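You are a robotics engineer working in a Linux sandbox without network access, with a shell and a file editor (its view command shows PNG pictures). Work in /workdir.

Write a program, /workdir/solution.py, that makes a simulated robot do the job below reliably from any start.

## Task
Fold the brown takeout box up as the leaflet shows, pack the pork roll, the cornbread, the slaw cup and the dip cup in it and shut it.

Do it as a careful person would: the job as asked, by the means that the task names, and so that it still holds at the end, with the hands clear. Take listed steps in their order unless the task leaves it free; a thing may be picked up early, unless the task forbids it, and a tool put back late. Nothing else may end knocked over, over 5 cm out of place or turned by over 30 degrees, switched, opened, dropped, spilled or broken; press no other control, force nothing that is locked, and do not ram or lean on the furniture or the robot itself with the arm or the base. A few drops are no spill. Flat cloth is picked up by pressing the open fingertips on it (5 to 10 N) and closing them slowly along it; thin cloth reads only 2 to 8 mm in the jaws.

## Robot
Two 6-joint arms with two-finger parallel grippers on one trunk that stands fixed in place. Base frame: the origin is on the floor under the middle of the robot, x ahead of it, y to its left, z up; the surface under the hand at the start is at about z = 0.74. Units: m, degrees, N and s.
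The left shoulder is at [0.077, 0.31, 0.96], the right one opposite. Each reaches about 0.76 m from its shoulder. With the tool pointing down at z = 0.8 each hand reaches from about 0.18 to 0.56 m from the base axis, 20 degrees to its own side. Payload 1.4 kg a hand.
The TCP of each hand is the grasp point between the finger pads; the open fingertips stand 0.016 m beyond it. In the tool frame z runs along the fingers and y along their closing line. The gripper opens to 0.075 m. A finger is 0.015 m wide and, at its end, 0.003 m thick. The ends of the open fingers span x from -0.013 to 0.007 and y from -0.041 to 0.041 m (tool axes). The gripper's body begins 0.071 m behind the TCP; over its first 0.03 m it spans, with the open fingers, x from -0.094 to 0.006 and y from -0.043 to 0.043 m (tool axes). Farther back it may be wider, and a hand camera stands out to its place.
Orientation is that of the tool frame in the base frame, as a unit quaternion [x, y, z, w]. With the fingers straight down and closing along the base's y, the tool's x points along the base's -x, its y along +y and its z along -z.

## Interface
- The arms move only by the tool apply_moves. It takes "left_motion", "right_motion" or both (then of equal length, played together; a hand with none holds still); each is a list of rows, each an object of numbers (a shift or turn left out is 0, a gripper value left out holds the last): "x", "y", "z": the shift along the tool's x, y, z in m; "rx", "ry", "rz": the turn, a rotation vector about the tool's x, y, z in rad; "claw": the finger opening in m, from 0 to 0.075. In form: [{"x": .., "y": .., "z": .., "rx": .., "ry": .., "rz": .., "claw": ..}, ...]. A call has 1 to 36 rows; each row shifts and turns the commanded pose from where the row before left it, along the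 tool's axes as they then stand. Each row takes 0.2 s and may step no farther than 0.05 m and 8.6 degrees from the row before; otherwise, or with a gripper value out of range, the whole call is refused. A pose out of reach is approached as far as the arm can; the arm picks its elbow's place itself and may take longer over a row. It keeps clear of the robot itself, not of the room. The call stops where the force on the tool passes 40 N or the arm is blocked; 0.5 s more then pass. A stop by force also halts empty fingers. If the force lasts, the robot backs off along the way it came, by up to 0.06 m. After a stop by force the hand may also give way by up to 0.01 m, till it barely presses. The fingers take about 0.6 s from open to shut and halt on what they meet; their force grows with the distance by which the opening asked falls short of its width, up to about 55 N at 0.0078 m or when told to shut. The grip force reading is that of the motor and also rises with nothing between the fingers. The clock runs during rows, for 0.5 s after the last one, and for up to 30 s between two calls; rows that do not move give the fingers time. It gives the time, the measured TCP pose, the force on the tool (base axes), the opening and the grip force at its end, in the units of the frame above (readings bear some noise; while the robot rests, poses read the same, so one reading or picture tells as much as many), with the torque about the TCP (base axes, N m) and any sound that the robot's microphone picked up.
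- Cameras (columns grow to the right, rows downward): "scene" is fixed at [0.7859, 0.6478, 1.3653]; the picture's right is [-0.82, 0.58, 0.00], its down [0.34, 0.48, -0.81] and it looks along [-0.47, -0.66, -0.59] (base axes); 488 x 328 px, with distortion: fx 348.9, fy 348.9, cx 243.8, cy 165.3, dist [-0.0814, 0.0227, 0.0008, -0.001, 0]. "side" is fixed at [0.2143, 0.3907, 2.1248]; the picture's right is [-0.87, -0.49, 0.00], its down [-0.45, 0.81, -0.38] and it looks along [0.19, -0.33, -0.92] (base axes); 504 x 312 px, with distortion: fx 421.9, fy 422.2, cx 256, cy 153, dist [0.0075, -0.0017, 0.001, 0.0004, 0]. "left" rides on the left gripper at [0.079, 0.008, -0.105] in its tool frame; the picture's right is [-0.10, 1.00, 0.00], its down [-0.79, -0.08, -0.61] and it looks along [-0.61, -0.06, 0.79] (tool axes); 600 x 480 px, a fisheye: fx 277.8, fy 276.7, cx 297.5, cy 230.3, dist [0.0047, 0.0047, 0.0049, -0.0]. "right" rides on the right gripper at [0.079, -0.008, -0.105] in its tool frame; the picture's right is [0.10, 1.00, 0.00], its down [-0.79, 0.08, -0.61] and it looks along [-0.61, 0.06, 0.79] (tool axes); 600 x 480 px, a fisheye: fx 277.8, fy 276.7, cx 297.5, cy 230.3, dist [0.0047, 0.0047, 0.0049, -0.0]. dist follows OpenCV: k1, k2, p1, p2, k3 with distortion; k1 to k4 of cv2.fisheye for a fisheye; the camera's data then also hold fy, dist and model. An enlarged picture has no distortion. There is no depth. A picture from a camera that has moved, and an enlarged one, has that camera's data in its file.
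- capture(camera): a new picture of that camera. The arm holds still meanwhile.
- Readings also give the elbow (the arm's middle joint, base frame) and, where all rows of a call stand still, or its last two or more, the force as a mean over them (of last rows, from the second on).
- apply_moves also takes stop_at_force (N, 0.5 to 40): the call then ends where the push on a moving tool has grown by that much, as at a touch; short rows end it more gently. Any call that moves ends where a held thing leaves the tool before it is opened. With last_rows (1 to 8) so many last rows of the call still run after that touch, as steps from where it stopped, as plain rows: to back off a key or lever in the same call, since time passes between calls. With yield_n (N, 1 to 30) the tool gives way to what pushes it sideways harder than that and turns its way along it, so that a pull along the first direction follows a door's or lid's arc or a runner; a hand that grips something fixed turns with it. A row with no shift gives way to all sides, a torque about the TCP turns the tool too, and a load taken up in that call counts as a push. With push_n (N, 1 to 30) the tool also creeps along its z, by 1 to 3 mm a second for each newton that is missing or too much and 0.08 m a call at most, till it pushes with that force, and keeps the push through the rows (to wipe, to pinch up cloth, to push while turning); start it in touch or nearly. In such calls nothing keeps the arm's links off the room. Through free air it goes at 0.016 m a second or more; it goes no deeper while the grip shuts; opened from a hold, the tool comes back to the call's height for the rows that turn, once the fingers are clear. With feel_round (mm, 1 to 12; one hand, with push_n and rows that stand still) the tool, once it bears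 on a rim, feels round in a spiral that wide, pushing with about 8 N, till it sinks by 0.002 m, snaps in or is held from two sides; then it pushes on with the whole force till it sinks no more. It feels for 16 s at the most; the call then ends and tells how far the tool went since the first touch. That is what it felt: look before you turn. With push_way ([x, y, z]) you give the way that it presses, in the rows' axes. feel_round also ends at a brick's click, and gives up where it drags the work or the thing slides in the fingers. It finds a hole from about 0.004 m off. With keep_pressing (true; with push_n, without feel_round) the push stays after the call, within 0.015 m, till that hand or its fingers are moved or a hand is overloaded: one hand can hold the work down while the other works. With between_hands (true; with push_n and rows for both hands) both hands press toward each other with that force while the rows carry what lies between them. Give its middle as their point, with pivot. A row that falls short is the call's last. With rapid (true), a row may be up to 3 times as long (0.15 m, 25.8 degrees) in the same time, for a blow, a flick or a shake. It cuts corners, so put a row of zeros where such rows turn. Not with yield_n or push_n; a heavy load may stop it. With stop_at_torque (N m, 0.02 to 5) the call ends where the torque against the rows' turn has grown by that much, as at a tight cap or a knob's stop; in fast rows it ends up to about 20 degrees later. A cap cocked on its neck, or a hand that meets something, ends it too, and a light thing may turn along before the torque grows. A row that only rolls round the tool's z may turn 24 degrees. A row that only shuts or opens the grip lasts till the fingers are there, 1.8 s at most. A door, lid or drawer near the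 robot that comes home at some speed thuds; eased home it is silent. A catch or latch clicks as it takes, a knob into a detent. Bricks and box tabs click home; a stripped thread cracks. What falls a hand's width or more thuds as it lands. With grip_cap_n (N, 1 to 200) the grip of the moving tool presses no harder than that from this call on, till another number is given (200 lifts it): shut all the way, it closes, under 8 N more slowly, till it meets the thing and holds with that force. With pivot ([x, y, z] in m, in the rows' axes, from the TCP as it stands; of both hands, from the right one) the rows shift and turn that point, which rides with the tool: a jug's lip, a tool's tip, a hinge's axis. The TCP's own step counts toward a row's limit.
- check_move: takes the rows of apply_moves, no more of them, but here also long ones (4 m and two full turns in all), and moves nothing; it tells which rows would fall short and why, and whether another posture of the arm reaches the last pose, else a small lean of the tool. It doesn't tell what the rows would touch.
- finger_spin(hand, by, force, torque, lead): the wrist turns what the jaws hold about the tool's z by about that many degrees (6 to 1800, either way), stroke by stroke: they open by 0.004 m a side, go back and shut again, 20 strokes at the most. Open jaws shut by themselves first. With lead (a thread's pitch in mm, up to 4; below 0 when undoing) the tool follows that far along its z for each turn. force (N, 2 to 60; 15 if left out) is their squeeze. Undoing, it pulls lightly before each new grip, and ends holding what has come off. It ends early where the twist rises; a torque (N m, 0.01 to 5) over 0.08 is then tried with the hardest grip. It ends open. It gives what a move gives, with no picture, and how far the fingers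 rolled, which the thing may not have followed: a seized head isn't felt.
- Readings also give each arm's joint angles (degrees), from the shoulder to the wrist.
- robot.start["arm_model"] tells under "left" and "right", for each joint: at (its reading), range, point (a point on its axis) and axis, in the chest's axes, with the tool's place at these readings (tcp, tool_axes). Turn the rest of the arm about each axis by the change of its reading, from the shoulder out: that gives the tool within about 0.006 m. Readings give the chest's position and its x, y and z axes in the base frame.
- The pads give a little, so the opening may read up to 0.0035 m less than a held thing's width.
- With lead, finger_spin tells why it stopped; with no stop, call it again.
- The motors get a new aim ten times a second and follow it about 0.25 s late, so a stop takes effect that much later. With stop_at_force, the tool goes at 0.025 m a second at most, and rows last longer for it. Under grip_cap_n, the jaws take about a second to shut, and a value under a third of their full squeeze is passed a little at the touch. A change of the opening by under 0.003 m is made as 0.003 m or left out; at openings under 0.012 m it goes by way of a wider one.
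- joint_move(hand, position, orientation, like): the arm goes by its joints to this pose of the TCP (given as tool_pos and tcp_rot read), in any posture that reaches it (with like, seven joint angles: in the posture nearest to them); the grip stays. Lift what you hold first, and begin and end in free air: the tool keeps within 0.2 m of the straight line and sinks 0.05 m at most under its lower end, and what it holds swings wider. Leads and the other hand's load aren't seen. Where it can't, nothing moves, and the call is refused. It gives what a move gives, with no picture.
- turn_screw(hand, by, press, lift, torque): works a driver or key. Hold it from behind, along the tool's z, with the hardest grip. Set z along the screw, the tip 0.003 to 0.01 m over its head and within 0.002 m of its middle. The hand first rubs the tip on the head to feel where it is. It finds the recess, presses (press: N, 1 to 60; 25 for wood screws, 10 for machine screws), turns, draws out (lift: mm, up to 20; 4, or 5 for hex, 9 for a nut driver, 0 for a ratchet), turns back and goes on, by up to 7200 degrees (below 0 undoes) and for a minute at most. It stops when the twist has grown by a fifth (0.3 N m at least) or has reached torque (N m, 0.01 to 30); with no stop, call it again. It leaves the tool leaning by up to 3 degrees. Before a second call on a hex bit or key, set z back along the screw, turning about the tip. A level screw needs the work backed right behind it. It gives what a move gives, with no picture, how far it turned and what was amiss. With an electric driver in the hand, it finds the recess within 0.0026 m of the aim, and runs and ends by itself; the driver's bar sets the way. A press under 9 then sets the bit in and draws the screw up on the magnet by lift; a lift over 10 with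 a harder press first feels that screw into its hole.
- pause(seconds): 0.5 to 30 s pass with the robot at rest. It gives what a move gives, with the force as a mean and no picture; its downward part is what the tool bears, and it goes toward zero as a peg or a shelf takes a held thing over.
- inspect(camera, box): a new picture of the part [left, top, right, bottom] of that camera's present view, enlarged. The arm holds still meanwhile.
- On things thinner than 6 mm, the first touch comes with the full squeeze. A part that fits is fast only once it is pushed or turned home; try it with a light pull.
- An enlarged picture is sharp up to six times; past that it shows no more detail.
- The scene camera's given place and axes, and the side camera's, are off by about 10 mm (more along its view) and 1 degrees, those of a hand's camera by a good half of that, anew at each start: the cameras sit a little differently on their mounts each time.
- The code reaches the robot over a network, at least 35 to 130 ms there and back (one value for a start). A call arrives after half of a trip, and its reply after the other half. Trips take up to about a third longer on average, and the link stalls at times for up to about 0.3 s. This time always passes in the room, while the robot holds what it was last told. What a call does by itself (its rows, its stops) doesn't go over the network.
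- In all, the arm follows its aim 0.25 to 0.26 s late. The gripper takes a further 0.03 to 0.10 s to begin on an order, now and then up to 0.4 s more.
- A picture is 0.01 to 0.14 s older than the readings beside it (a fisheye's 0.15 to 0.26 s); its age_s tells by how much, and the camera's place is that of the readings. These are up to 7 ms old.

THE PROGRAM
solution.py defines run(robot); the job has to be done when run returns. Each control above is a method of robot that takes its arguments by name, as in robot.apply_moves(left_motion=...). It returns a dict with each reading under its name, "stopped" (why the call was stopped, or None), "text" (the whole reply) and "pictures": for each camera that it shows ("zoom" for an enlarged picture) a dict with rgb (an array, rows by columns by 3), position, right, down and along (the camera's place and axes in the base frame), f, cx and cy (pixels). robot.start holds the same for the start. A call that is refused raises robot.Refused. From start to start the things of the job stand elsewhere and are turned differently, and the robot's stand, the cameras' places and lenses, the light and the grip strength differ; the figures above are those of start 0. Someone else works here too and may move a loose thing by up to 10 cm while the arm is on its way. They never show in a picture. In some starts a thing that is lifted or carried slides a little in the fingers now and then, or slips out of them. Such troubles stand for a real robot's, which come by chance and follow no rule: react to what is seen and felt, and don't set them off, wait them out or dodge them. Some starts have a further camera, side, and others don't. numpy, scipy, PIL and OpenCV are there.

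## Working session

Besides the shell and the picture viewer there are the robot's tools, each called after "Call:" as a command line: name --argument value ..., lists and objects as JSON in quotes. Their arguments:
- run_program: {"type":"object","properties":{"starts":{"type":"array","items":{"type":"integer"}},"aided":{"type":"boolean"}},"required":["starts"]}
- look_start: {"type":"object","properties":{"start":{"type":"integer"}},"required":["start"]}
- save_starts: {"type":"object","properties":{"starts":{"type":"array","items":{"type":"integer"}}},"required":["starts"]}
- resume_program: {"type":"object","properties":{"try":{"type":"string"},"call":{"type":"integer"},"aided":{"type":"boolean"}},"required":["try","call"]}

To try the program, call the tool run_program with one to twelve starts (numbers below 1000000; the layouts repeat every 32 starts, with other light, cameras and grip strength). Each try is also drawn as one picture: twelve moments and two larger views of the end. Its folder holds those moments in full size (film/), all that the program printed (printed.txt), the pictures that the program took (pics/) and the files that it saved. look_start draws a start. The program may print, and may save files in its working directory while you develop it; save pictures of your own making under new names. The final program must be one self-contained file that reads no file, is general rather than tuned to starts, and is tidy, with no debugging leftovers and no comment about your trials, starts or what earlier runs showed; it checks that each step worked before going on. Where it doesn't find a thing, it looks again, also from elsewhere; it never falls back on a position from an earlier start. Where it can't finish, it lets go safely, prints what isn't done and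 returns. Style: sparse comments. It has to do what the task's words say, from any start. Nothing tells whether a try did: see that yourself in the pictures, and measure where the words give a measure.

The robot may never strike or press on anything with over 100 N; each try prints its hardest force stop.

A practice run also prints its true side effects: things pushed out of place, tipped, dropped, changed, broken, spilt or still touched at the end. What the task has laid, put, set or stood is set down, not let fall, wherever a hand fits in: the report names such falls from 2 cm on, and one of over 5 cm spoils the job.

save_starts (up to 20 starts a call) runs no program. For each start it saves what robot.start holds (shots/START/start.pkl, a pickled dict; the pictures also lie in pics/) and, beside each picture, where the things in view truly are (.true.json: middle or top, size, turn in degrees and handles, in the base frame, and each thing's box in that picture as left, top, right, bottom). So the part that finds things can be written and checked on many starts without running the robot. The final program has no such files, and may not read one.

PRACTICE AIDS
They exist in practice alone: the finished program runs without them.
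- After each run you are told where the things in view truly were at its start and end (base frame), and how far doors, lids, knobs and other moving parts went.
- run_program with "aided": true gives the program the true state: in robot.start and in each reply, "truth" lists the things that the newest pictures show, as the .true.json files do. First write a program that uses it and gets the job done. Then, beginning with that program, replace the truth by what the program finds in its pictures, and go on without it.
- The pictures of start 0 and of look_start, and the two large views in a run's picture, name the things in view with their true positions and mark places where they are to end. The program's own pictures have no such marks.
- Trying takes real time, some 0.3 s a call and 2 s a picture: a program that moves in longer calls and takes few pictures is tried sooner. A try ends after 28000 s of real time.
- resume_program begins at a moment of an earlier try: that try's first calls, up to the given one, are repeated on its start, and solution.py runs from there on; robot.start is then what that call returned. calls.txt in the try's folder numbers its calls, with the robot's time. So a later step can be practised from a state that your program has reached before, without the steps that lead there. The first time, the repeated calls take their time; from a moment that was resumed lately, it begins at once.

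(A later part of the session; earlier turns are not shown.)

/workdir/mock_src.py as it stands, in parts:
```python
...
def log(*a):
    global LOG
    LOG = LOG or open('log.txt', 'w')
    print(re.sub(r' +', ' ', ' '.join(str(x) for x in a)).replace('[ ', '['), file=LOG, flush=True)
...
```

Call:
run_program --starts '[17,1,2,3,5,10]' --aided true

```text
start 17: the program ran to its end; ended at 543 s after 455 calls; force stops 0; side effects: none; picture: runs/087_start17/film.png
truly, at the start (base frame, m): brown takeout box middle [0.412, -0.213, 0.741], turned 175.0 degrees; pork roll middle [0.495, 0.037, 0.759], turned -2.0 degrees; brown takeout box inside top [0.412, -0.215, 0.743], turned 175.0 degrees; cornbread middle [0.349, 0.072, 0.757], turned 54.0 degrees; slaw cup middle [0.577, 0.185, 0.76], turned -172.0 degrees; dip cup middle [0.459, 0.211, 0.756], turned 15.0 degrees; brown takeout box right side middle [0.285, -0.203, 0.741], turned to 0.0 degrees (shut 90.0, open 0.0); brown takeout box right front ear middle [0.294, -0.086, 0.741], turned to -0.0 degrees (shut 90.0, open 0.0); brown takeout box front wall middle [0.422, -0.095, 0.741], turned to -0.0 degrees (shut 90.0, open 0.0); brown takeout box wall top middle [0.424, -0.066, 0.741], turned to -0.0 degrees (shut 90.0, open 0.0); brown takeout box right back ear middle [0.275, -0.32, 0.741], turned to 0.0 degrees (shut 90.0, open 0.0); brown takeout box inner wall middle [0.426, -0.036, 0.741], turned to -0.0 degrees (shut 90.0, open 0.0); brown takeout box back wall middle [0.403, -0.331, 0.741], turned to -0.0 degrees (shut 90.0, open 0.0); brown takeout box left side middle [0.54, -0.223, 0.741], turned to 0.0 degrees (shut 90.0, open 0.0); brown takeout box left front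 ear middle [0.549, -0.106, 0.741], turned to -0.0 degrees (shut 90.0, open 0.0); brown takeout box right lid wing middle [0.276, -0.438, 0.741], turned to 0.0 degrees (shut 90.0, open 0.0)
truly, at the end (base frame, m): brown takeout box middle [0.416, -0.189, 0.741], turned 175.0 degrees; pork roll middle [0.493, 0.09, 0.759], turned -3.0 degrees; brown takeout box inside top [0.416, -0.191, 0.743], turned 175.0 degrees; cornbread middle [0.349, 0.072, 0.757], turned 54.0 degrees; slaw cup middle [0.577, 0.185, 0.76], turned -172.0 degrees; dip cup middle [0.459, 0.211, 0.756], turned 15.0 degrees; brown takeout box inner wall middle [0.433, -0.013, 0.742], turned to -0.0 degrees (shut 90.0, open 0.0); brown takeout box wall top middle [0.431, -0.042, 0.742], turned to 0.0 degrees (shut 90.0, open 0.0); brown takeout box right front ear middle [0.31, -0.066, 0.768], turned to -34.0 degrees (shut 90.0, open 0.0); brown takeout box front wall middle [0.428, -0.072, 0.742], turned to 0.0 degrees (shut 90.0, open 0.0); brown takeout box right back ear middle [0.289, -0.29, 0.768], turned to -34.2 degrees (shut 90.0, open 0.0); brown takeout box left front ear middle [0.5, -0.105, 0.77], turned to 83.0 degrees (shut 90.0, open 0.0); brown takeout box back wall middle [0.405, -0.307, 0.742], turned to 0.0 degrees (shut 90.0, open 0.0); brown takeout box right side middle [0.316, -0.18, 0.768], turned to 90.8 degrees (shut 90.0, open 0.0); brown takeout box right lid wing middle [0.277, -0.412, 0.742], turned to 0.0 degrees (shut 90.0, open 0.0); brown takeout box lid middle [0.394, -0.42, 0.742], turned to -0.0 degrees (shut 90.0, open 0.0)
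truly, parts that move: brown takeout box right side turns from 90 (shut) to 0 (open) degrees: 0 at the start, 0 to 159 on the way, 90.8 at the end; brown takeout box right front ear turns from 90 (shut) to 0 (open) degrees: -0 at the start, -71.3 to -0 on the way, -34 at the end; brown takeout box front wall turns from 90 (shut) to 0 (open) degrees: -0 at the start, -0 to 0.3 on the way, 0 at the end; brown takeout box wall top turns from 90 (shut) to 0 (open) degrees: -0 at the start, -0 to -0 on the way, 0 at the end; brown takeout box right back ear turns from 90 (shut) to 0 (open) degrees: 0 at the start, -71.2 to 0.1 on the way, -34.2 at the end; brown takeout box inner wall turns from 90 (shut) to 0 (open) degrees: -0 at the start, -0 to -0 on the way, -0 at the end; brown takeout box back wall turns from 90 (shut) to 0 (open) degrees: -0 at the start, -0 to 0.2 on the way, 0 at the end; brown takeout box left side turns from 90 (shut) to 0 (open) degrees: 0 at the start, 0 to 143.1 on the way, 85.3 at the end
Trouble at the step "near front ear": there is no place for the step "near front ear"
Trouble at the step "near front ear": there is no place for the step "near front ear"
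Trouble at the step "near front ear": there is no place for the step "near front ear"
Stopped: the step "near front ear" does not succeed. Not done: near front ear, far back ear, near back ear, top, pack, far wing, near wing, flap, back, shut.

start 1: the program ran to its end; ended at 739 s after 622 calls; force stops 3, the hardest at 40 N; side effects: none; picture: runs/087_start1/film.png
truly, at the start (base frame, m): brown takeout box middle [0.262, -0.167, 0.741], turned 126.0 degrees; pork roll middle [0.524, 0.201, 0.759], turned -135.0 degrees; brown takeout box inside top [0.26, -0.168, 0.743], turned 126.0 degrees; cornbread middle [0.621, 0.167, 0.757], turned 176.0 degrees; slaw cup middle [0.65, 0.019, 0.76], turned 56.0 degrees; dip cup middle [0.468, 0.079, 0.756], turned 50.0 degrees; brown takeout box right side middle [0.186, -0.064, 0.741], turned to 0.0 degrees (shut 90.0, open 0.0); brown takeout box right front ear middle [0.281, 0.005, 0.741], turned to -0.0 degrees (shut 90.0, open 0.0); brown takeout box front wall middle [0.357, -0.097, 0.741], turned to -0.0 degrees (shut 90.0, open 0.0); brown takeout box wall top middle [0.381, -0.08, 0.741], turned to -0.0 degrees (shut 90.0, open 0.0); brown takeout box inner wall middle [0.405, -0.062, 0.741], turned to -0.0 degrees (shut 90.0, open 0.0); brown takeout box back wall middle [0.166, -0.237, 0.741], turned to -0.0 degrees (shut 90.0, open 0.0); brown takeout box left side middle [0.337, -0.271, 0.741], turned to 0.0 degrees (shut 90.0, open 0.0); brown takeout box left front ear middle [0.432, -0.201, 0.741], turned to -0.0 degrees (shut 90.0, open 0.0); brown takeout box left back ear middle [0.243, -0.34, 0.741], turned to 0.0 degrees (shut 90.0, open 0.0); brown takeout box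 lid middle [0.075, -0.304, 0.741], turned to 0.0 degrees (shut 90.0, open 0.0)
truly, at the end (base frame, m): brown takeout box middle [0.35, -0.072, 0.742], turned 118.0 degrees; pork roll middle [0.522, 0.207, 0.759], turned -138.0 degrees; brown takeout box inside top [0.349, -0.073, 0.743], turned 118.0 degrees; cornbread middle [0.621, 0.167, 0.757], turned 176.0 degrees; slaw cup middle [0.65, 0.019, 0.76], turned 56.0 degrees; dip cup middle [0.562, 0.31, 0.756], turned 79.0 degrees; brown takeout box right front ear middle [0.398, 0.083, 0.768], turned to -26.1 degrees (shut 90.0, open 0.0); brown takeout box left back ear middle [0.303, -0.227, 0.768], turned to -28.0 degrees (shut 90.0, open 0.0); brown takeout box left side middle [0.398, -0.162, 0.768], turned to 89.1 degrees (shut 90.0, open 0.0); brown takeout box right side middle [0.303, 0.018, 0.768], turned to 89.9 degrees (shut 90.0, open 0.0); brown takeout box inner wall middle [0.507, 0.011, 0.743], turned to 1.3 degrees (shut 90.0, open 0.0); brown takeout box wall top middle [0.481, -0.003, 0.742], turned to 1.3 degrees (shut 90.0, open 0.0); brown takeout box front wall middle [0.455, -0.017, 0.742], turned to -0.0 degrees (shut 90.0, open 0.0); brown takeout box left lid wing middle [0.198, -0.286, 0.742], turned to 0.1 degrees (shut 90.0, open 0.0); brown takeout box back wall middle [0.246, -0.127, 0.741], turned to -0.0 degrees (shut 90.0, open 0.0); leaflet middle [0.54, -0.373, 0.873], turned -131.0 degrees
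truly, parts that move: brown takeout box right side turns from 90 (shut) to 0 (open) degrees: 0 at the start, 0 to 154.6 on the way, 89.9 at the end; brown takeout box right front ear turns from 90 (shut) to 0 (open) degrees: -0 at the start, -52.4 to 0.3 on the way, -26.1 at the end; brown takeout box front wall turns from 90 (shut) to 0 (open) degrees: -0 at the start, -13.4 to 0.5 on the way, -0 at the end; brown takeout box wall top turns from 90 (shut) to 0 (open) degrees: -0 at the start, -0 to 9.5 on the way, 1.3 at the end; brown takeout box inner wall turns from 90 (shut) to 0 (open) degrees: -0 at the start, -0 to 3.1 on the way, 1.3 at the end; brown takeout box back wall turns from 90 (shut) to 0 (open) degrees: -0 at the start, -0.7 to 3 on the way, -0 at the end; brown takeout box left side turns from 90 (shut) to 0 (open) degrees: 0 at the start, 0 to 160.1 on the way, 89.1 at the end; brown takeout box left front ear turns from 90 (shut) to 0 (open) degrees: -0 at the start, -74.8 to 26.5 on the way, 4.4 at the end
Trouble at the step "near": the right arm was held up (stopped in row 9 (right hand): the force on the tool passed its limit at 40 N (the readings are from after the stop); the commanded pose is now the measured one)
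Trouble at the step "far": the right arm was held up (stopped in row 4 (right hand): the force on the tool passed its limit at 40 N (the readings are from after the stop); the commanded pose is now the measured one)
Trouble at the step "far": the right arm was held up (stopped in row 4 (right hand): the force on the tool passed its limit at 40 N (the readings are from after the stop); the commanded pose is now the measured one)
Trouble at the step "far front ear": something is in the way of the right hand
Stopped: the step "far front ear" does not succeed. Not done: far front ear, near front ear, far back ear, near back ear, top, pack, far wing, near wing, flap, back, shut.

start 2: the program ran to its end; ended at 430 s after 345 calls; force stops 0; side effects: none; picture: runs/087_start2/film.png
truly, at the start (base frame, m): brown takeout box middle [0.401, -0.172, 0.741], turned 170.0 degrees; pork roll middle [0.318, 0.206, 0.759], turned -44.0 degrees; brown takeout box inside top [0.4, -0.173, 0.743], turned 170.0 degrees; cornbread middle [0.296, 0.055, 0.757], turned -118.0 degrees; slaw cup middle [0.565, 0.136, 0.76], turned 70.0 degrees; dip cup middle [0.423, 0.18, 0.756], turned 178.0 degrees; brown takeout box right side middle [0.274, -0.15, 0.741], turned to 0.0 degrees (shut 90.0, open 0.0); brown takeout box right front ear middle [0.294, -0.034, 0.741], turned to -0.0 degrees (shut 90.0, open 0.0); brown takeout box front wall middle [0.421, -0.055, 0.741], turned to -0.0 degrees (shut 90.0, open 0.0); brown takeout box right back ear middle [0.254, -0.266, 0.741], turned to 0.0 degrees (shut 90.0, open 0.0); brown takeout box wall top middle [0.426, -0.026, 0.741], turned to -0.0 degrees (shut 90.0, open 0.0); brown takeout box inner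 wall middle [0.431, 0.003, 0.741], turned to -0.0 degrees (shut 90.0, open 0.0); brown takeout box back wall middle [0.381, -0.288, 0.741], turned to -0.0 degrees (shut 90.0, open 0.0); brown takeout box left side middle [0.527, -0.193, 0.741], turned to 0.0 degrees (shut 90.0, open 0.0); brown takeout box left front ear middle [0.547, -0.077, 0.741], turned to -0.0 degrees (shut 90.0, open 0.0); brown takeout box right lid wing middle [0.245, -0.383, 0.741], turned to 0.0 degrees (shut 90.0, open 0.0)
truly, at the end (base frame, m): brown takeout box middle [0.379, -0.092, 0.741], turned 175.0 degrees; pork roll middle [0.318, 0.206, 0.759], turned -44.0 degrees; brown takeout box inside top [0.379, -0.094, 0.743], turned 175.0 degrees; cornbread middle [0.397, 0.279, 0.757], turned -120.0 degrees; slaw cup middle [0.565, 0.136, 0.76], turned 70.0 degrees; dip cup middle [0.423, 0.18, 0.756], turned 178.0 degrees; brown takeout box right back ear middle [0.259, -0.199, 0.768], turned to -14.2 degrees (shut 90.0, open 0.0); brown takeout box inner wall middle [0.394, 0.085, 0.742], turned to -0.0 degrees (shut 90.0, open 0.0); brown takeout box back wall middle [0.369, -0.21, 0.742], turned to 0.0 degrees (shut 90.0, open 0.0); brown takeout box wall top middle [0.392, 0.056, 0.742], turned to -0.0 degrees (shut 90.0, open 0.0); brown takeout box left front ear middle [0.461, -0.007, 0.77], turned to 82.1 degrees (shut 90.0, open 0.0); brown takeout box lid middle [0.359, -0.323, 0.742], turned to -0.0 degrees (shut 90.0, open 0.0); brown takeout box front wall middle [0.389, 0.026, 0.742], turned to 0.1 degrees (shut 90.0, open 0.0); brown takeout box left back ear middle [0.476, -0.218, 0.768], turned to -7.9 degrees (shut 90.0, open 0.0); brown takeout box right lid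 wing middle [0.242, -0.316, 0.742], turned to 0.1 degrees (shut 90.0, open 0.0); brown takeout box right front ear middle [0.279, 0.034, 0.768], turned to -14.2 degrees (shut 90.0, open 0.0)
truly, parts that move: brown takeout box right side turns from 90 (shut) to 0 (open) degrees: 0 at the start, 0 to 148.1 on the way, 86.7 at the end; brown takeout box right front ear turns from 90 (shut) to 0 (open) degrees: -0 at the start, -32.5 to -0 on the way, -14.2 at the end; brown takeout box front wall turns from 90 (shut) to 0 (open) degrees: -0 at the start, -0 to 0.1 on the way, 0.1 at the end; brown takeout box right back ear turns from 90 (shut) to 0 (open) degrees: 0 at the start, -32.4 to 0.2 on the way, -14.2 at the end; brown takeout box wall top turns from 90 (shut) to 0 (open) degrees: -0 at the start, -0 to -0 on the way, -0 at the end; brown takeout box inner wall turns from 90 (shut) to 0 (open) degrees: -0 at the start, -0 to -0 on the way, -0 at the end; brown takeout box back wall turns from 90 (shut) to 0 (open) degrees: -0 at the start, -0 to 0.1 on the way, 0 at the end; brown takeout box left side turns from 90 (shut) to 0 (open) degrees: 0 at the start, 0 to 143.7 on the way, 85.5 at the end
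Trouble at the step "near front ear": there is no place for the step "near front ear"
Trouble at the step "near front ear": there is no place for the step "near front ear"
Trouble at the step "near front ear": there is no place for the step "near front ear"
Stopped: the step "near front ear" does not succeed. Not done: near front ear, far back ear, near back ear, top, pack, far wing, near wing, flap, back, shut.

start 3: the program ran to its end; ended at 709 s after 503 calls; force stops 1, the hardest at 40 N; side effects: none; picture: runs/087_start3/film.png
truly, at the start (base frame, m): brown takeout box middle [0.316, -0.149, 0.741], turned 138.0 degrees; pork roll middle [0.512, 0.174, 0.759], turned -158.0 degrees; brown takeout box inside top [0.315, -0.15, 0.743], turned 138.0 degrees; cornbread middle [0.569, 0.091, 0.757], turned -64.0 degrees; slaw cup middle [0.705, 0.152, 0.76], turned -165.0 degrees; dip cup middle [0.59, -0.09, 0.756], turned -138.0 degrees; brown takeout box front wall middle [0.395, -0.061, 0.741], turned to -0.0 degrees (shut 90.0, open 0.0); brown takeout box right side middle [0.221, -0.063, 0.741], turned to 0.0 degrees (shut 90.0, open 0.0); brown takeout box wall top middle [0.415, -0.039, 0.741], turned to -0.0 degrees (shut 90.0, open 0.0); brown takeout box right front ear middle [0.3, 0.025, 0.741], turned to -0.0 degrees (shut 90.0, open 0.0); brown takeout box inner wall middle [0.435, -0.017, 0.741], turned to -0.0 degrees (shut 90.0, open 0.0); brown takeout box back wall middle [0.236, -0.236, 0.741], turned to -0.0 degrees (shut 90.0, open 0.0); brown takeout box left side middle [0.411, -0.234, 0.741], turned to 0.0 degrees (shut 90.0, open 0.0); brown takeout box left front ear middle [0.49, -0.147, 0.741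], turned to -0.0 degrees (shut 90.0, open 0.0); brown takeout box right back ear middle [0.142, -0.15, 0.741], turned to 0.0 degrees (shut 90.0, open 0.0); brown takeout box left back ear middle [0.332, -0.322, 0.741], turned to 0.0 degrees (shut 90.0, open 0.0)
truly, at the end (base frame, m): brown takeout box middle [0.329, -0.099, 0.742], turned 115.0 degrees; pork roll middle [0.512, 0.174, 0.759], turned -158.0 degrees; brown takeout box inside top [0.327, -0.1, 0.743], turned 115.0 degrees; cornbread middle [0.569, 0.091, 0.757], turned -64.0 degrees; slaw cup middle [0.705, 0.152, 0.76], turned -165.0 degrees; dip cup middle [0.604, 0.272, 0.756], turned -108.0 degrees; brown takeout box right front ear middle [0.39, 0.049, 0.767], turned to -10.4 degrees (shut 90.0, open 0.0); brown takeout box right side middle [0.286, -0.005, 0.768], turned to 84.7 degrees (shut 90.0, open 0.0); brown takeout box left back ear middle [0.277, -0.253, 0.769], turned to -37.6 degrees (shut 90.0, open 0.0); brown takeout box front wall middle [0.437, -0.05, 0.742], turned to -0.0 degrees (shut 90.0, open 0.0); brown takeout box wall top middle [0.464, -0.037, 0.742], turned to 1.4 degrees (shut 90.0, open 0.0); brown takeout box inner wall middle [0.49, -0.025, 0.743], turned to 0.8 degrees (shut 90.0, open 0.0); brown takeout box left lid wing middle [0.164, -0.304, 0.742], turned to 0.2 degrees (shut 90.0, open 0.0); brown takeout box left side middle [0.371, -0.19, 0.768], turned to 92.3 degrees (shut 90.0, open 0.0); brown takeout box right back ear middle [0.177, -0.048, 0.767], turned to -10.4 degrees (shut 90.0, open 0.0); brown takeout box back wall middle [0.221, -0.148, 0.741], turned to 0.0 degrees (shut 90.0, open 0.0)
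truly, parts that move: brown takeout box front wall turns from 90 (shut) to 0 (open) degrees: -0 at the start, -10.8 to 0.5 on the way, -0 at the end; brown takeout box right side turns from 90 (shut) to 0 (open) degrees: 0 at the start, 0 to 145.7 on the way, 84.7 at the end; brown takeout box wall top turns from 90 (shut) to 0 (open) degrees: -0 at the start, -0.1 to 7.4 on the way, 1.4 at the end; brown takeout box right front ear turns from 90 (shut) to 0 (open) degrees: -0 at the start, -26 to 0.2 on the way, -10.4 at the end; brown takeout box inner wall turns from 90 (shut) to 0 (open) degrees: -0 at the start, -0 to 2.9 on the way, 0.8 at the end; brown takeout box back wall turns from 90 (shut) to 0 (open) degrees: -0 at the start, -0.2 to 2.4 on the way, 0 at the end; brown takeout box left side turns from 90 (shut) to 0 (open) degrees: 0 at the start, 0 to 160.3 on the way, 92.3 at the end; brown takeout box left front ear turns from 90 (shut) to 0 (open) degrees: -0 at the start, -75.6 to 73.5 on the way, 38.4 at the end
Trouble at the step "far": the right arm was held up (stopped in row 4 (right hand): the force on the tool passed its limit at 40 N (the readings are from after the stop); the commanded pose is now the measured one)
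Stopped: the step "far front ear" does not succeed. Not done: far front ear, near front ear, far back ear, near back ear, top, pack, far wing, near wing, flap, back, shut.

start 5: the program ran to its end; ended at 515 s after 432 calls; force stops 0; side effects: none; picture: runs/087_start5/film.png
truly, at the start (base frame, m): brown takeout box middle [0.412, -0.205, 0.741], turned 143.0 degrees; pork roll middle [0.384, 0.271, 0.759], turned 57.0 degrees; brown takeout box inside top [0.411, -0.207, 0.743], turned 143.0 degrees; cornbread middle [0.324, 0.106, 0.757], turned -144.0 degrees; slaw cup middle [0.645, 0.132, 0.76], turned 96.0 degrees; dip cup middle [0.46, 0.072, 0.756], turned 153.0 degrees; brown takeout box right side middle [0.31, -0.127, 0.741], turned to 0.0 degrees (shut 90.0, open 0.0); brown takeout box right front ear middle [0.382, -0.034, 0.741], turned to -0.0 degrees (shut 90.0, open 0.0); brown takeout box right back ear middle [0.239, -0.221, 0.741], turned to 0.0 degrees (shut 90.0, open 0.0); brown takeout box front wall middle [0.484, -0.111, 0.741], turned to -0.0 degrees (shut 90.0, open 0.0); brown takeout box back wall middle [0.34, -0.299, 0.741], turned to -0.0 degrees (shut 90.0, open 0.0); brown takeout box wall top middle [0.502, -0.088, 0.741], turned to -0.0 degrees (shut 90.0, open 0.0); brown takeout box inner wall middle [0.52, -0.064, 0.741], turned to -0.0 degrees (shut 90.0, open 0.0); brown takeout box right lid wing middle [0.176, -0.32, 0.741], turned to 0.0 degrees (shut 90.0, open 0.0); brown takeout box left side middle [0.514, -0.283, 0.741], turned to 0.0 degrees (shut 90.0, open 0.0); brown takeout box lid middle [0.271, -0.389, 0.741], turned to -0.0 degrees (shut 90.0, open 0.0)
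truly, at the end (base frame, m): brown takeout box middle [0.38, -0.192, 0.742], turned 158.0 degrees; pork roll middle [0.384, 0.271, 0.759], turned 57.0 degrees; brown takeout box inside top [0.38, -0.194, 0.743], turned 158.0 degrees; cornbread middle [0.324, 0.106, 0.757], turned -144.0 degrees; slaw cup middle [0.645, 0.132, 0.76], turned 96.0 degrees; dip cup middle [0.46, 0.072, 0.756], turned 153.0 degrees; brown takeout box inner wall middle [0.447, -0.028, 0.742], turned to 0.0 degrees (shut 90.0, open 0.0); brown takeout box wall top middle [0.436, -0.055, 0.741], turned to -0.0 degrees (shut 90.0, open 0.0); brown takeout box right front ear middle [0.313, -0.044, 0.768], turned to -35.2 degrees (shut 90.0, open 0.0); brown takeout box front wall middle [0.425, -0.083, 0.742], turned to -0.0 degrees (shut 90.0, open 0.0); brown takeout box back wall middle [0.336, -0.302, 0.742], turned to -0.0 degrees (shut 90.0, open 0.0); brown takeout box left back ear middle [0.45, -0.341, 0.768], turned to -38.6 degrees (shut 90.0, open 0.0); brown takeout box right back ear middle [0.229, -0.252, 0.768], turned to -35.4 degrees (shut 90.0, open 0.0); brown takeout box lid middle [0.294, -0.407, 0.741], turned to 0.0 degrees (shut 90.0, open 0.0); brown takeout box left side middle [0.475, -0.231, 0.768], turned to 88.5 degrees (shut 90.0, open 0.0); brown takeout box left front ear middle [0.534, -0.136, 0.767], turned to -41.1 degrees (shut 90.0, open 0.0)
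truly, parts that move: brown takeout box right side turns from 90 (shut) to 0 (open) degrees: 0 at the start, 0 to 159.7 on the way, 90.1 at the end; brown takeout box right front ear turns from 90 (shut) to 0 (open) degrees: -0 at the start, -73.5 to -0 on the way, -35.2 at the end; brown takeout box right back ear turns from 90 (shut) to 0 (open) degrees: 0 at the start, -73.5 to 0.2 on the way, -35.4 at the end; brown takeout box front wall turns from 90 (shut) to 0 (open) degrees: -0 at the start, -0 to 0.6 on the way, -0 at the end; brown takeout box back wall turns from 90 (shut) to 0 (open) degrees: -0 at the start, -0 to 0.1 on the way, -0 at the end; brown takeout box wall top turns from 90 (shut) to 0 (open) degrees: -0 at the start, -0 to -0 on the way, -0 at the end; brown takeout box inner wall turns from 90 (shut) to 0 (open) degrees: -0 at the start, -0 to -0 on the way, 0 at the end; brown takeout box right lid wing turns from 90 (shut) to 0 (open) degrees: 0 at the start, 0 to 0 on the way, 0 at the end
Trouble at the step "far front ear": there is no place for the step "far front ear"
Trouble at the step "far front ear": there is no place for the step "far front ear"
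Stopped: the step "far front ear" does not succeed. Not done: far front ear, near front ear, far back ear, near back ear, top, pack, far wing, near wing, flap, back, shut.

start 10: the program ran to its end; ended at 701 s after 554 calls; force stops 0; side effects: none; picture: runs/087_start10/film.png
truly, at the start (base frame, m): brown takeout box middle [0.312, -0.218, 0.741], turned 149.0 degrees; pork roll middle [0.624, 0.074, 0.759], turned -140.0 degrees; brown takeout box inside top [0.311, -0.22, 0.743], turned 149.0 degrees; cornbread middle [0.643, -0.043, 0.757], turned -152.0 degrees; slaw cup middle [0.523, -0.024, 0.76], turned 13.0 degrees; dip cup middle [0.43, 0.037, 0.756], turned -69.0 degrees; brown takeout box right front ear middle [0.262, -0.052, 0.741], turned to -0.0 degrees (shut 90.0, open 0.0); brown takeout box back wall middle [0.251, -0.32, 0.741], turned to -0.0 degrees (shut 90.0, open 0.0); brown takeout box left side middle [0.422, -0.284, 0.741], turned to 0.0 degrees (shut 90.0, open 0.0); brown takeout box inner wall middle [0.402, -0.066, 0.741], turned to -0.0 degrees (shut 90.0, open 0.0); brown takeout box front wall middle [0.372, -0.117, 0.741], turned to -0.0 degrees (shut 90.0, open 0.0); brown takeout box right side middle [0.201, -0.153, 0.741], turned to 0.0 degrees (shut 90.0, open 0.0); brown takeout box wall top middle [0.387, -0.091, 0.741], turned to -0.0 degrees (shut 90.0, open 0.0); brown takeout box left back ear middle [0.362, -0.385, 0.741], turned to 0.0 degrees (shut 90.0, open 0.0); brown takeout box left front ear middle [0.482, -0.183, 0.741], turned to -0.0 degrees (shut 90.0, open 0.0); brown takeout box right back ear middle [0.142, -0.254, 0.741], turned to 0.0 degrees (shut 90.0, open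 0.0)
truly, at the end (base frame, m): brown takeout box middle [0.377, -0.054, 0.741], turned 130.0 degrees; pork roll middle [0.667, 0.084, 0.759], turned 173.0 degrees; brown takeout box inside top [0.376, -0.055, 0.743], turned 130.0 degrees; cornbread middle [0.692, -0.034, 0.757], turned -151.0 degrees; slaw cup middle [0.614, 0.267, 0.76], turned 47.0 degrees; dip cup middle [0.677, 0.207, 0.756], turned -40.0 degrees; brown takeout box left back ear middle [0.366, -0.216, 0.769], turned to -35.6 degrees (shut 90.0, open 0.0); brown takeout box right front ear middle [0.389, 0.109, 0.767], turned to -30.8 degrees (shut 90.0, open 0.0); brown takeout box left lid wing middle [0.272, -0.295, 0.742], turned to 0.1 degrees (shut 90.0, open 0.0); brown takeout box right side middle [0.312, 0.025, 0.768], turned to 87.8 degrees (shut 90.0, open 0.0); brown takeout box wall top middle [0.491, 0.04, 0.742], turned to -0.1 degrees (shut 90.0, open 0.0); brown takeout box front wall middle [0.468, 0.021, 0.742], turned to 0.0 degrees (shut 90.0, open 0.0); brown takeout box left side middle [0.441, -0.132, 0.768], turned to 92.0 degrees (shut 90.0, open 0.0); brown takeout box inner wall middle [0.514, 0.059, 0.742], turned to 0.1 degrees (shut 90.0, open 0.0); brown takeout box back wall middle [0.286, -0.13, 0.742], turned to 0.0 degrees (shut 90.0, open 0.0); brown takeout box left front ear middle [0.497, -0.049, 0.767], turned to 74.8 degrees (shut 90.0, open 0.0)
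truly, parts that move: brown takeout box right front ear turns from 90 (shut) to 0 (open) degrees: -0 at the start, -65.8 to 0.5 on the way, -30.8 at the end; brown takeout box back wall turns from 90 (shut) to 0 (open) degrees: -0 at the start, -1.5 to 2.7 on the way, 0 at the end; brown takeout box left side turns from 90 (shut) to 0 (open) degrees: 0 at the start, 0 to 160.2 on the way, 92 at the end; brown takeout box inner wall turns from 90 (shut) to 0 (open) degrees: -0 at the start, -0.1 to 1.6 on the way, 0.1 at the end; brown takeout box front wall turns from 90 (shut) to 0 (open) degrees: -0 at the start, -12 to 1.1 on the way, 0 at the end; brown takeout box right side turns from 90 (shut) to 0 (open) degrees: 0 at the start, 0 to 158.3 on the way, 87.8 at the end; brown takeout box wall top turns from 90 (shut) to 0 (open) degrees: -0 at the start, -0.1 to 8.4 on the way, -0.1 at the end; brown takeout box left back ear turns from 90 (shut) to 0 (open) degrees: 0 at the start, -74.8 to 0.3 on the way, -35.6 at the end
Trouble at the step "near front ear": there is no place for the step "near front ear"
Trouble at the step "near front ear": there is no place for the step "near front ear"
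Trouble at the step "near front ear": there is no place for the step "near front ear"
Stopped: the step "near front ear" does not succeed. Not done: near front ear, far back ear, near back ear, top, pack, far wing, near wing, flap, back, shut.
```

```bash
cd /workdir; cat > lg.sh <<'E'
#!/bin/bash
# lg.sh run start : log without the bulky lines
grep -vE '^ (tips|misfit|fixed|table|blank)' runs/$1_start$2/log.txt | cut -c1-${3:-200}
E
chmod +x lg.sh; ./lg.sh 087 17 | head -170
```

```text
 [-2. -2.3 -2. -2.1]]
 [-0.6 -0.6 -0.6 -1.9]]
 [1.5 1.8 1.5]]
 [-5. -0.4 -0.4]]
 off [9.1 -0.4 0.6]
 FOOD 46 cornbread err [-1.5 -0.4 0.9] 0.87 302 
 FOOD 46 slaw cup err [-1.7 -0.7 0. ] 0.60 224 
 FOOD 46 dip cup err None None WRONG 
 FOOD 46 pork roll err [-3.7 -0.1 -0.5] 0.75 340 
== near (try 1) call 46 t 68 cpu 10 [421.1 -213.4 175.6]
 nip 0.83 near right level -2.0 top 34 [0. -0.1 -1. ] [0. -1. 0.1]
 glance right 47 0.53 48 [1. 0.3 1. ]
 51 press A (-11.4 0.5) B (65.6 -2.5) phi -2.2 w 75.0 sq 0.0 <412 -213 175> near=0
 52 close A (-4.3 -0.3) B (56.1 -2.6) phi -2.2 w 58.5 sq 3.9 <410 -213 176> near=0
 53 top A (-4.0 0.5) B (43.7 32.0) phi 33.5 w 55.2 sq 3.5 <410 -213 176> near=41
 fit 0.45 369
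 fit 0.45 369
 LOOK 57 False err [2. 0. -1.] near=10/16 WRONG 
 nip 0.83 near right level -2.0 top 34 [0. -0.1 -1. ] [0. -1. 0.1]
 glance right 50 0.56 51 [0.6 0.1 1.3]
 63 press A (-12.4 -0.2) B (64.6 -1.7) phi -1.2 w 75.0 sq 0.1 <410 -213 176> near=16
 64 close A (-6.8 0.2) B (52.9 -0.9) phi -1.1 w 57.7 sq 3.9 <410 -213 176> near=17
 65 top A (-7.0 1.0) B (39.2 31.8) phi 33.7 w 53.5 sq 0.0 <410 -213 176> near=56
 fit 0.46 365
 fit 0.46 366
 LOOK 69 False err [0. 0. 0.] near=10/25 WRONG ['near']
 pair 0.83 near left z [-0.1 0.5 -0.9] x [0.2 -0.9 -0.5] pin [-40. 0.] [-0. -0.8 -0.6]
 pin right [2.6 -2.6 -3.2]
 glance left 53 0.55 53 [0.5 0.1 0.5]
 78 near 25 err [-7 2 2] pin [2 -1] <410 -213 176> near=25 nfe=-0
 79 near 44 err [6 1 -4] pin [1 -1] <410 -213 176> near=34 nfe=-0
 80 near 44 err [0 1 2] pin [2 -1] <410 -213 176> near=42 nfe=-0
 81 near 62 err [4 1 2] pin [1 -1] <410 -213 176> near=56 nfe=-0
 82 near 80 err [-3 2 6] pin [2 -1] <410 -213 176> near=82 nfe=-0
 83 near 99 err [-6 2 4] pin [2 -2] <410 -213 176> near=104 nfe=-0
 84 near 118 err [5 1 1] pin [1 -1] <411 -213 176> near=110 nfe=-0
 85 near 136 err [2 1 -2] pin [1 -1] <411 -213 176> near=135 nfe=-1
 crease short 1.0 a 135.2 sunk 0.0 [0.1 0. 5.6] <411 -213 176> near=135
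 crease short 0.9 a 140.0 sunk 0.0 [0.3 -0. 11.2] <411 -213 176> near=139
 crease short 0.4 a 145.5 sunk 0.0 [0.4 -0. 15. ] <411 -213 176> near=143
 crease short 0.5 a 148.9 sunk 3.3 [0.3 0. 15. ] <411 -213 176> near=146
 crease short 1.0 a 149.8 sunk 4.3 [0.4 -0. 14.8] <411 -213 176> near=147
 crease short 1.0 a 150.2 sunk 4.7 [0.5 0. 14.8] <411 -213 176> near=148
 crease short 1.0 a 150.5 sunk 4.9 [0.6 0. 14.7] <411 -213 176> near=148
 crease short 0.8 a 152.4 sunk 6.8 [0.7 -0. 14.7] <411 -213 176> near=150
 crease short 0.7 a 155.8 sunk 10.2 [0.7 0. 14.5] <411 -213 176> near=154
 crease short 0.9 a 159.7 sunk 14.2 [0.7 0. 14.2] <411 -213 176> near=159
 held <411 -213 176> near=159 nbe=-71 nfe=-71
 fit 0.53 646
 LOOK 104 True err [-0.3 0.8 -0.7] near=92/92 nbe=0/-34 nfe=0/-34 WRONG ['near back ear', 'near front ear']
== far (try 1) call 104 t 148 cpu 16 [419.8 -212.6 175.9]
 try far [370. -230. 180.1] cost 7.23 merit 0.43
 try far [410. -230. 180.1] cost 7.67 merit 0.43
 try far [390. -210. 196.1] cost 8.05 merit 0.70
 carry 0.95 pork roll left [2.1 0. 11.4] [0.2 0. -1. ] [500. 90. -2.5] 0
 FOOD 109 pork roll err [-1.5 -1.2 -0.6] 0.98 91 
 seen [2.2 -1.1 0. ] -0.1
 shut 45.1 3.3 [0.8 0.7 0.8] <495 35 759 -3 t0>
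 leg 45.1 3.4 [-1.5 2.9 -8.8] <492 37 768 -3 t1>
 leg 45.1 3.3 [-1.5 0.8 -5.9] <490 90 771 -3 t1>
 down 45.1 [-0. -1.2 0.1] <493 90 759 -3 t0>
 move 1.00 right 1 [419.8 -212.6 175.9] [390. -210. 196.1]
 glance right 92 0.63 92 [-2.2 -0.3 1.5]
 left [-12.4 4.4 0. ] 20.2 <411 -213 176> near=92 nbe=-34 nfe=-34
 left [8.4 -0.9 0. ] -0.0 <402 -209 178> near=91 nbe=-34 nfe=-34
 left [-2.6 0.6 0. ] -0.7 <408 -209 178> near=91 nbe=-34 nfe=-34
 fit 0.63 682
 LOOK 137 True err [-0.6 0.7 -0.3] near=91/91 nbe=-34/-34 nfe=-34/-34 
 move 1.00 right 1 [416.5 -208.7 -181.7] [390. -210. 196.1]
 glance right 87 0.61 90 [-1.5 -0.6 0.7]
 left [-11.2 0.6 0. ] 17.8 <408 -209 178> near=91 nbe=-34 nfe=-34
 left [8.2 1.3 0. ] -0.4 <401 -209 180> near=91 nbe=-34 nfe=-34
 left [-10.7 -2. 0. ] -0.7 <414 -206 179> near=91 nbe=-34 nfe=-34
 left [4.1 1.2 0. ] 0.2 <405 -207 179> near=91 nbe=-34 nfe=-34
 fit 0.63 678
 LOOK 152 True err [-0.5 0.8 -0.5] near=91/91 nbe=-34/-34 nfe=-34/-34 
 move 1.00 right 1 [413.7 -206.6 -180.9] [390. -210. 196.1]
 glance right 91 0.59 93 [-2.5 -0.7 1. ]
 left [-9. -1.5 0. ] 17.0 <405 -207 179> near=91 nbe=-34 nfe=-34
 left [4.4 -0.3 0. ] 0.2 <402 -207 180> near=91 nbe=-34 nfe=-34
 fit 0.63 683
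 LOOK 164 True err [-0.4 0.6 -0.5] near=91/91 nbe=-34/-34 nfe=-34/-34 
 move 1.00 right 1 [410.8 -206.8 -179.9] [390. -210. 196.1]
 glance right 85 0.61 88 [-2.6 -1.1 0.8]
 left [-6.9 -1.3 0. ] 16.0 <402 -207 180> near=91 nbe=-34 nfe=-34
 left [3.8 0.6 0. ] 0.3 <398 -207 181> near=91 nbe=-34 nfe=-34
 fit 0.63 684
 LOOK 177 True err [-0.1 0.2 -0.5] near=91/91 nbe=-34/-34 nfe=-34/-34 
 try far [410. -190. 188.1] cost 5.33 merit 0.52
 try far [370. -210. 172.1] cost 5.48 merit 0.52
 try far [370. -210. 188.1] cost 5.63 merit 0.53
 try far [410. -230. 180.1] cost 6.04 merit 0.53
 try far [430. -190. 156.1] cost 6.16 merit 0.60
 move 1.00 right 1 [407. -207.2 -178.9] [430. -190. 156.1]
 glance right 89 0.62 91 [-1.9 -0.9 0.7]
 left [1.8 21.5 0. ] -25.0 <398 -207 181> near=91 nbe=-34 nfe=-34
 left [-9.6 -2.4 0. ] 0.3 <406 -188 175> near=91 nbe=-34 nfe=-34
 left [-1.2 2.5 0. ] 0.1 <402 -189 175> near=91 nbe=-34 nfe=-34
 fit 0.59 688
 LOOK 191 True err [0.4 -0.7 -0.3] near=90/91 nbe=-34/-34 nfe=-34/-34 
 move 1.00 right 1 [410.5 -190.1 175.3] [430. -190. 156.1]
 glance right 89 0.60 92 [-1.7 -2.2 0.9]
 left [3.4 4.2 0. ] -19.2 <401 -189 175> near=91 nbe=-34 nfe=-34
 left [-2.9 -2.1 0. ] -0.4 <405 -186 174> near=91 nbe=-34 nfe=-34
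 fit 0.60 686
 LOOK 204 True err [-0.2 0.6 -0.1] near=90/91 nbe=-34/-34 nfe=-34/-34 
 move 1.00 right 1 [413.9 -185.8 174.5] [430. -190. 156.1]
 glance right 92 0.61 91 [-1.6 -0.6 0.9]
 left [0.6 -0.1 0. ] -18.4 <405 -186 174> near=91 nbe=-34 nfe=-34
 left [-3.1 1.1 0. ] -0.2 <406 -186 174> near=91 nbe=-34 nfe=-34
 fit 0.61 684
 LOOK 217 True err [-0.8 0.9 -0.4] near=91/91 nbe=-34/-34 nfe=-34/-34 
 move 1.00 right 1 [415.3 -185.5 174.2] [430. -190. 156.1]
 glance right 90 0.62 92 [-1.6 -0.4 0.5]
 left [-0.5 -0.4 0. ] -18.1 <407 -186 174> near=91 nbe=-34 nfe=-34
 left [6.8 -3.1 0. ] 0.0 <407 -186 174> near=91 nbe=-34 nfe=-34
 left [-1.3 -1.2 0. ] -0.2 <412 -188 174> near=91 nbe=-34 nfe=-34
 fit 0.61 688
 LOOK 231 True err [-0.7 1.4 -0.4] near=90/91 nbe=-34/-34 nfe=-34/-34 
 nip 0.96 far right level -2.0 top 40 [0. 0. -1.] [0. 1. 0.]
 glance right 70 0.71 75 [-3.8 -0.4 0.7]
 236 press A (-11.0 0.7) B (66.0 -1.4) phi -1.6 w 75.0 sq 0.2 <413 -188 174> far=0
 237 close A (-6.1 0.6) B (54.7 -1.5) phi -2.0 w 58.8 sq 4.4 <415 -188 174> far=1
 238 top A (-9.6 -0.7) B (33.6 35.0) phi 39.5 w 54.0 sq 0.0 <414 -188 174> far=7
 fit 0.54 337
 LOOK 242 True err [-1.3 0.6 -0.5] near=92/91 nbe=-34/? nfe=-36/-34 far=6/7 
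 nip 0.92 far right level -2.4 top 40 [0. 0. -1.] [0. 1. 0.]
 glance right 74 0.69 76 [-4.9 0.1 0.5]
 248 press A (-12.2 0.5) B (64.6 -2.6) phi -2.3 w 74.8 sq 0.1 <414 -188 174> far=7
 249 close A (-5.0 0.3) B (55.8 -1.8) phi -1.9 w 58.8 sq 5.9 <418 -188 174> far=8
 250 top A (-8.3 -1.4) B (34.4 33.6) phi 39.3 w 53.2 sq 0.2 <417 -188 174> far=19
 fit 0.55 338
 LOOK 254 True err [-1.4 0.8 -0.6] near=94/91 nbe=-34/? nfe=-36/-34 far=17/19 
 pair 0.43 far right z [-0.1 -0.5 -0.9] x [-0.2 0.9 -0.5] pin [40. -60.] [-0.1 0.8 -0.6]
 pin left [-0.9 0.8 -5.8]
 glance right 48 0.70 57 [-3.3 -0.8 -0.4]
 264 far 17 err [6 2 1] pin [-4 -2] <417 -188 174> far=22 ffe=0
 265 far 34 err [-3 3 -5] pin [-3 -2] <417 -188 174> far=28 ffe=0
 266 far 34 err [0 3 -2] pin [-3 -3] <417 -188 174> far=33 ffe=0
 267 far 51 err [-5 2 -3] pin [-3 -2] <417 -188 174> far=42 ffe=0
 268 far 51 err [0 3 1] pin [-3 -2] <417 -188 174> far=48 ffe=0
 269 far 68 err [-3 2 3] pin [-3 -2] <417 -188 174> far=61 ffe=0
 270 far 85 err [2 3 6] pin [-3 -2] <417 -188 174> far=82 ffe=0
 271 far 102 err [6 0 2] pin [-3 -2] <417 -188 174> far=105 ffe=0
 272 far 119 err [-5 -2 0] pin [-3 -2] <417 -188 174> far=110 ffe=0
 273 far 136 err [-6 -2 0] pin [-2 -2] <417 -188 174> far=126 ffe=0
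 274 far 136 err [1 -2 -3] pin [-2 -2] <417 -188 174> far=134 ffe=-0
 crease short -0.3 a 136.3 sunk 0.0 [-0. -0. 5.6] <417 -188 174> far=135
 crease short -1.5 a 141.2 sunk 0.0 [-0.1 0. 9.9] <417 -188 174> far=139
 crease short -1.7 a 144.0 sunk 0.0 [-0.4 -0. 10. ] <417 -188 174> far=142
 crease short -1.7 a 144.4 sunk 0.3 [-0.6 -0. 10. ] <417 -188 174> far=142
 crease short -1.6 a 144.6 sunk 0.6 [-0.7 0. 10.1] <417 -188 174> far=142
 crease short -1.7 a 144.8 sunk 0.7 [-0.9 0. 10.1] <417 -188 174> far=142
 crease short -1.5 a 145.0 sunk 0.9 [-1. -0. 10.1] <417 -188 174> far=143
 crease short -1.5 a 145.1 sunk 1.1 [-1.1 -0. 10.1] <417 -188 174> far=143
 crease short -1.6 a 145.2 sunk 1.2 [-1.2 -0. 10.1] <417 -188 174> far=143
 crease short -1.5 a 145.1 sunk 1.1 [-1.4 -0. 10.1] <417 -188 174> far=143
 crease short -1.5 a 145.1 sunk 1.1 [-1.5 0. 10.1] <417 -188 174> far=143
 held <417 -188 174> near=91 nbe=-34 nfe=-34 far=143 fbe=-19 ffe=-19
 fit 0.65 641
 LOOK 294 True err [-0.3 0.5 -0.8] near=92/91 nbe=-34/-34 nfe=-34/-34 far=85/85 fbe=0/-7 
== far front ear (try 1) call 294 t 403 cpu 55 [424.9 -187.9 173.8]
 try far front ear [410. -190. 188.1] cost 5.15 merit 0.79
 move 1.00 right 1 [424.9 -187.9 173.8] [410. -190. 188.1]
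 glance right 86 0.63 92 [-1.7 -0.4 1.1]
 left [-2.4 -1.9 0. ] 14.3 <416 -188 174> near=91 nbe=-34 nfe=-34 far=85 fbe=-7
 left [1. -1.2 0. ] 0.1 <416 -189 174> near=91 nbe=-34 nfe=-34 far=85 fbe=-7
 fit 0.64 709
 LOOK 306 True err [-0.4 1. -0.5] near=91/91 nbe=-34/-34 nfe=-34/-34 far=85/? ffe=0/-7 
 move 1.00 right 1 [424.7 -188.4 -185.9] [410. -190. 188.1]
```

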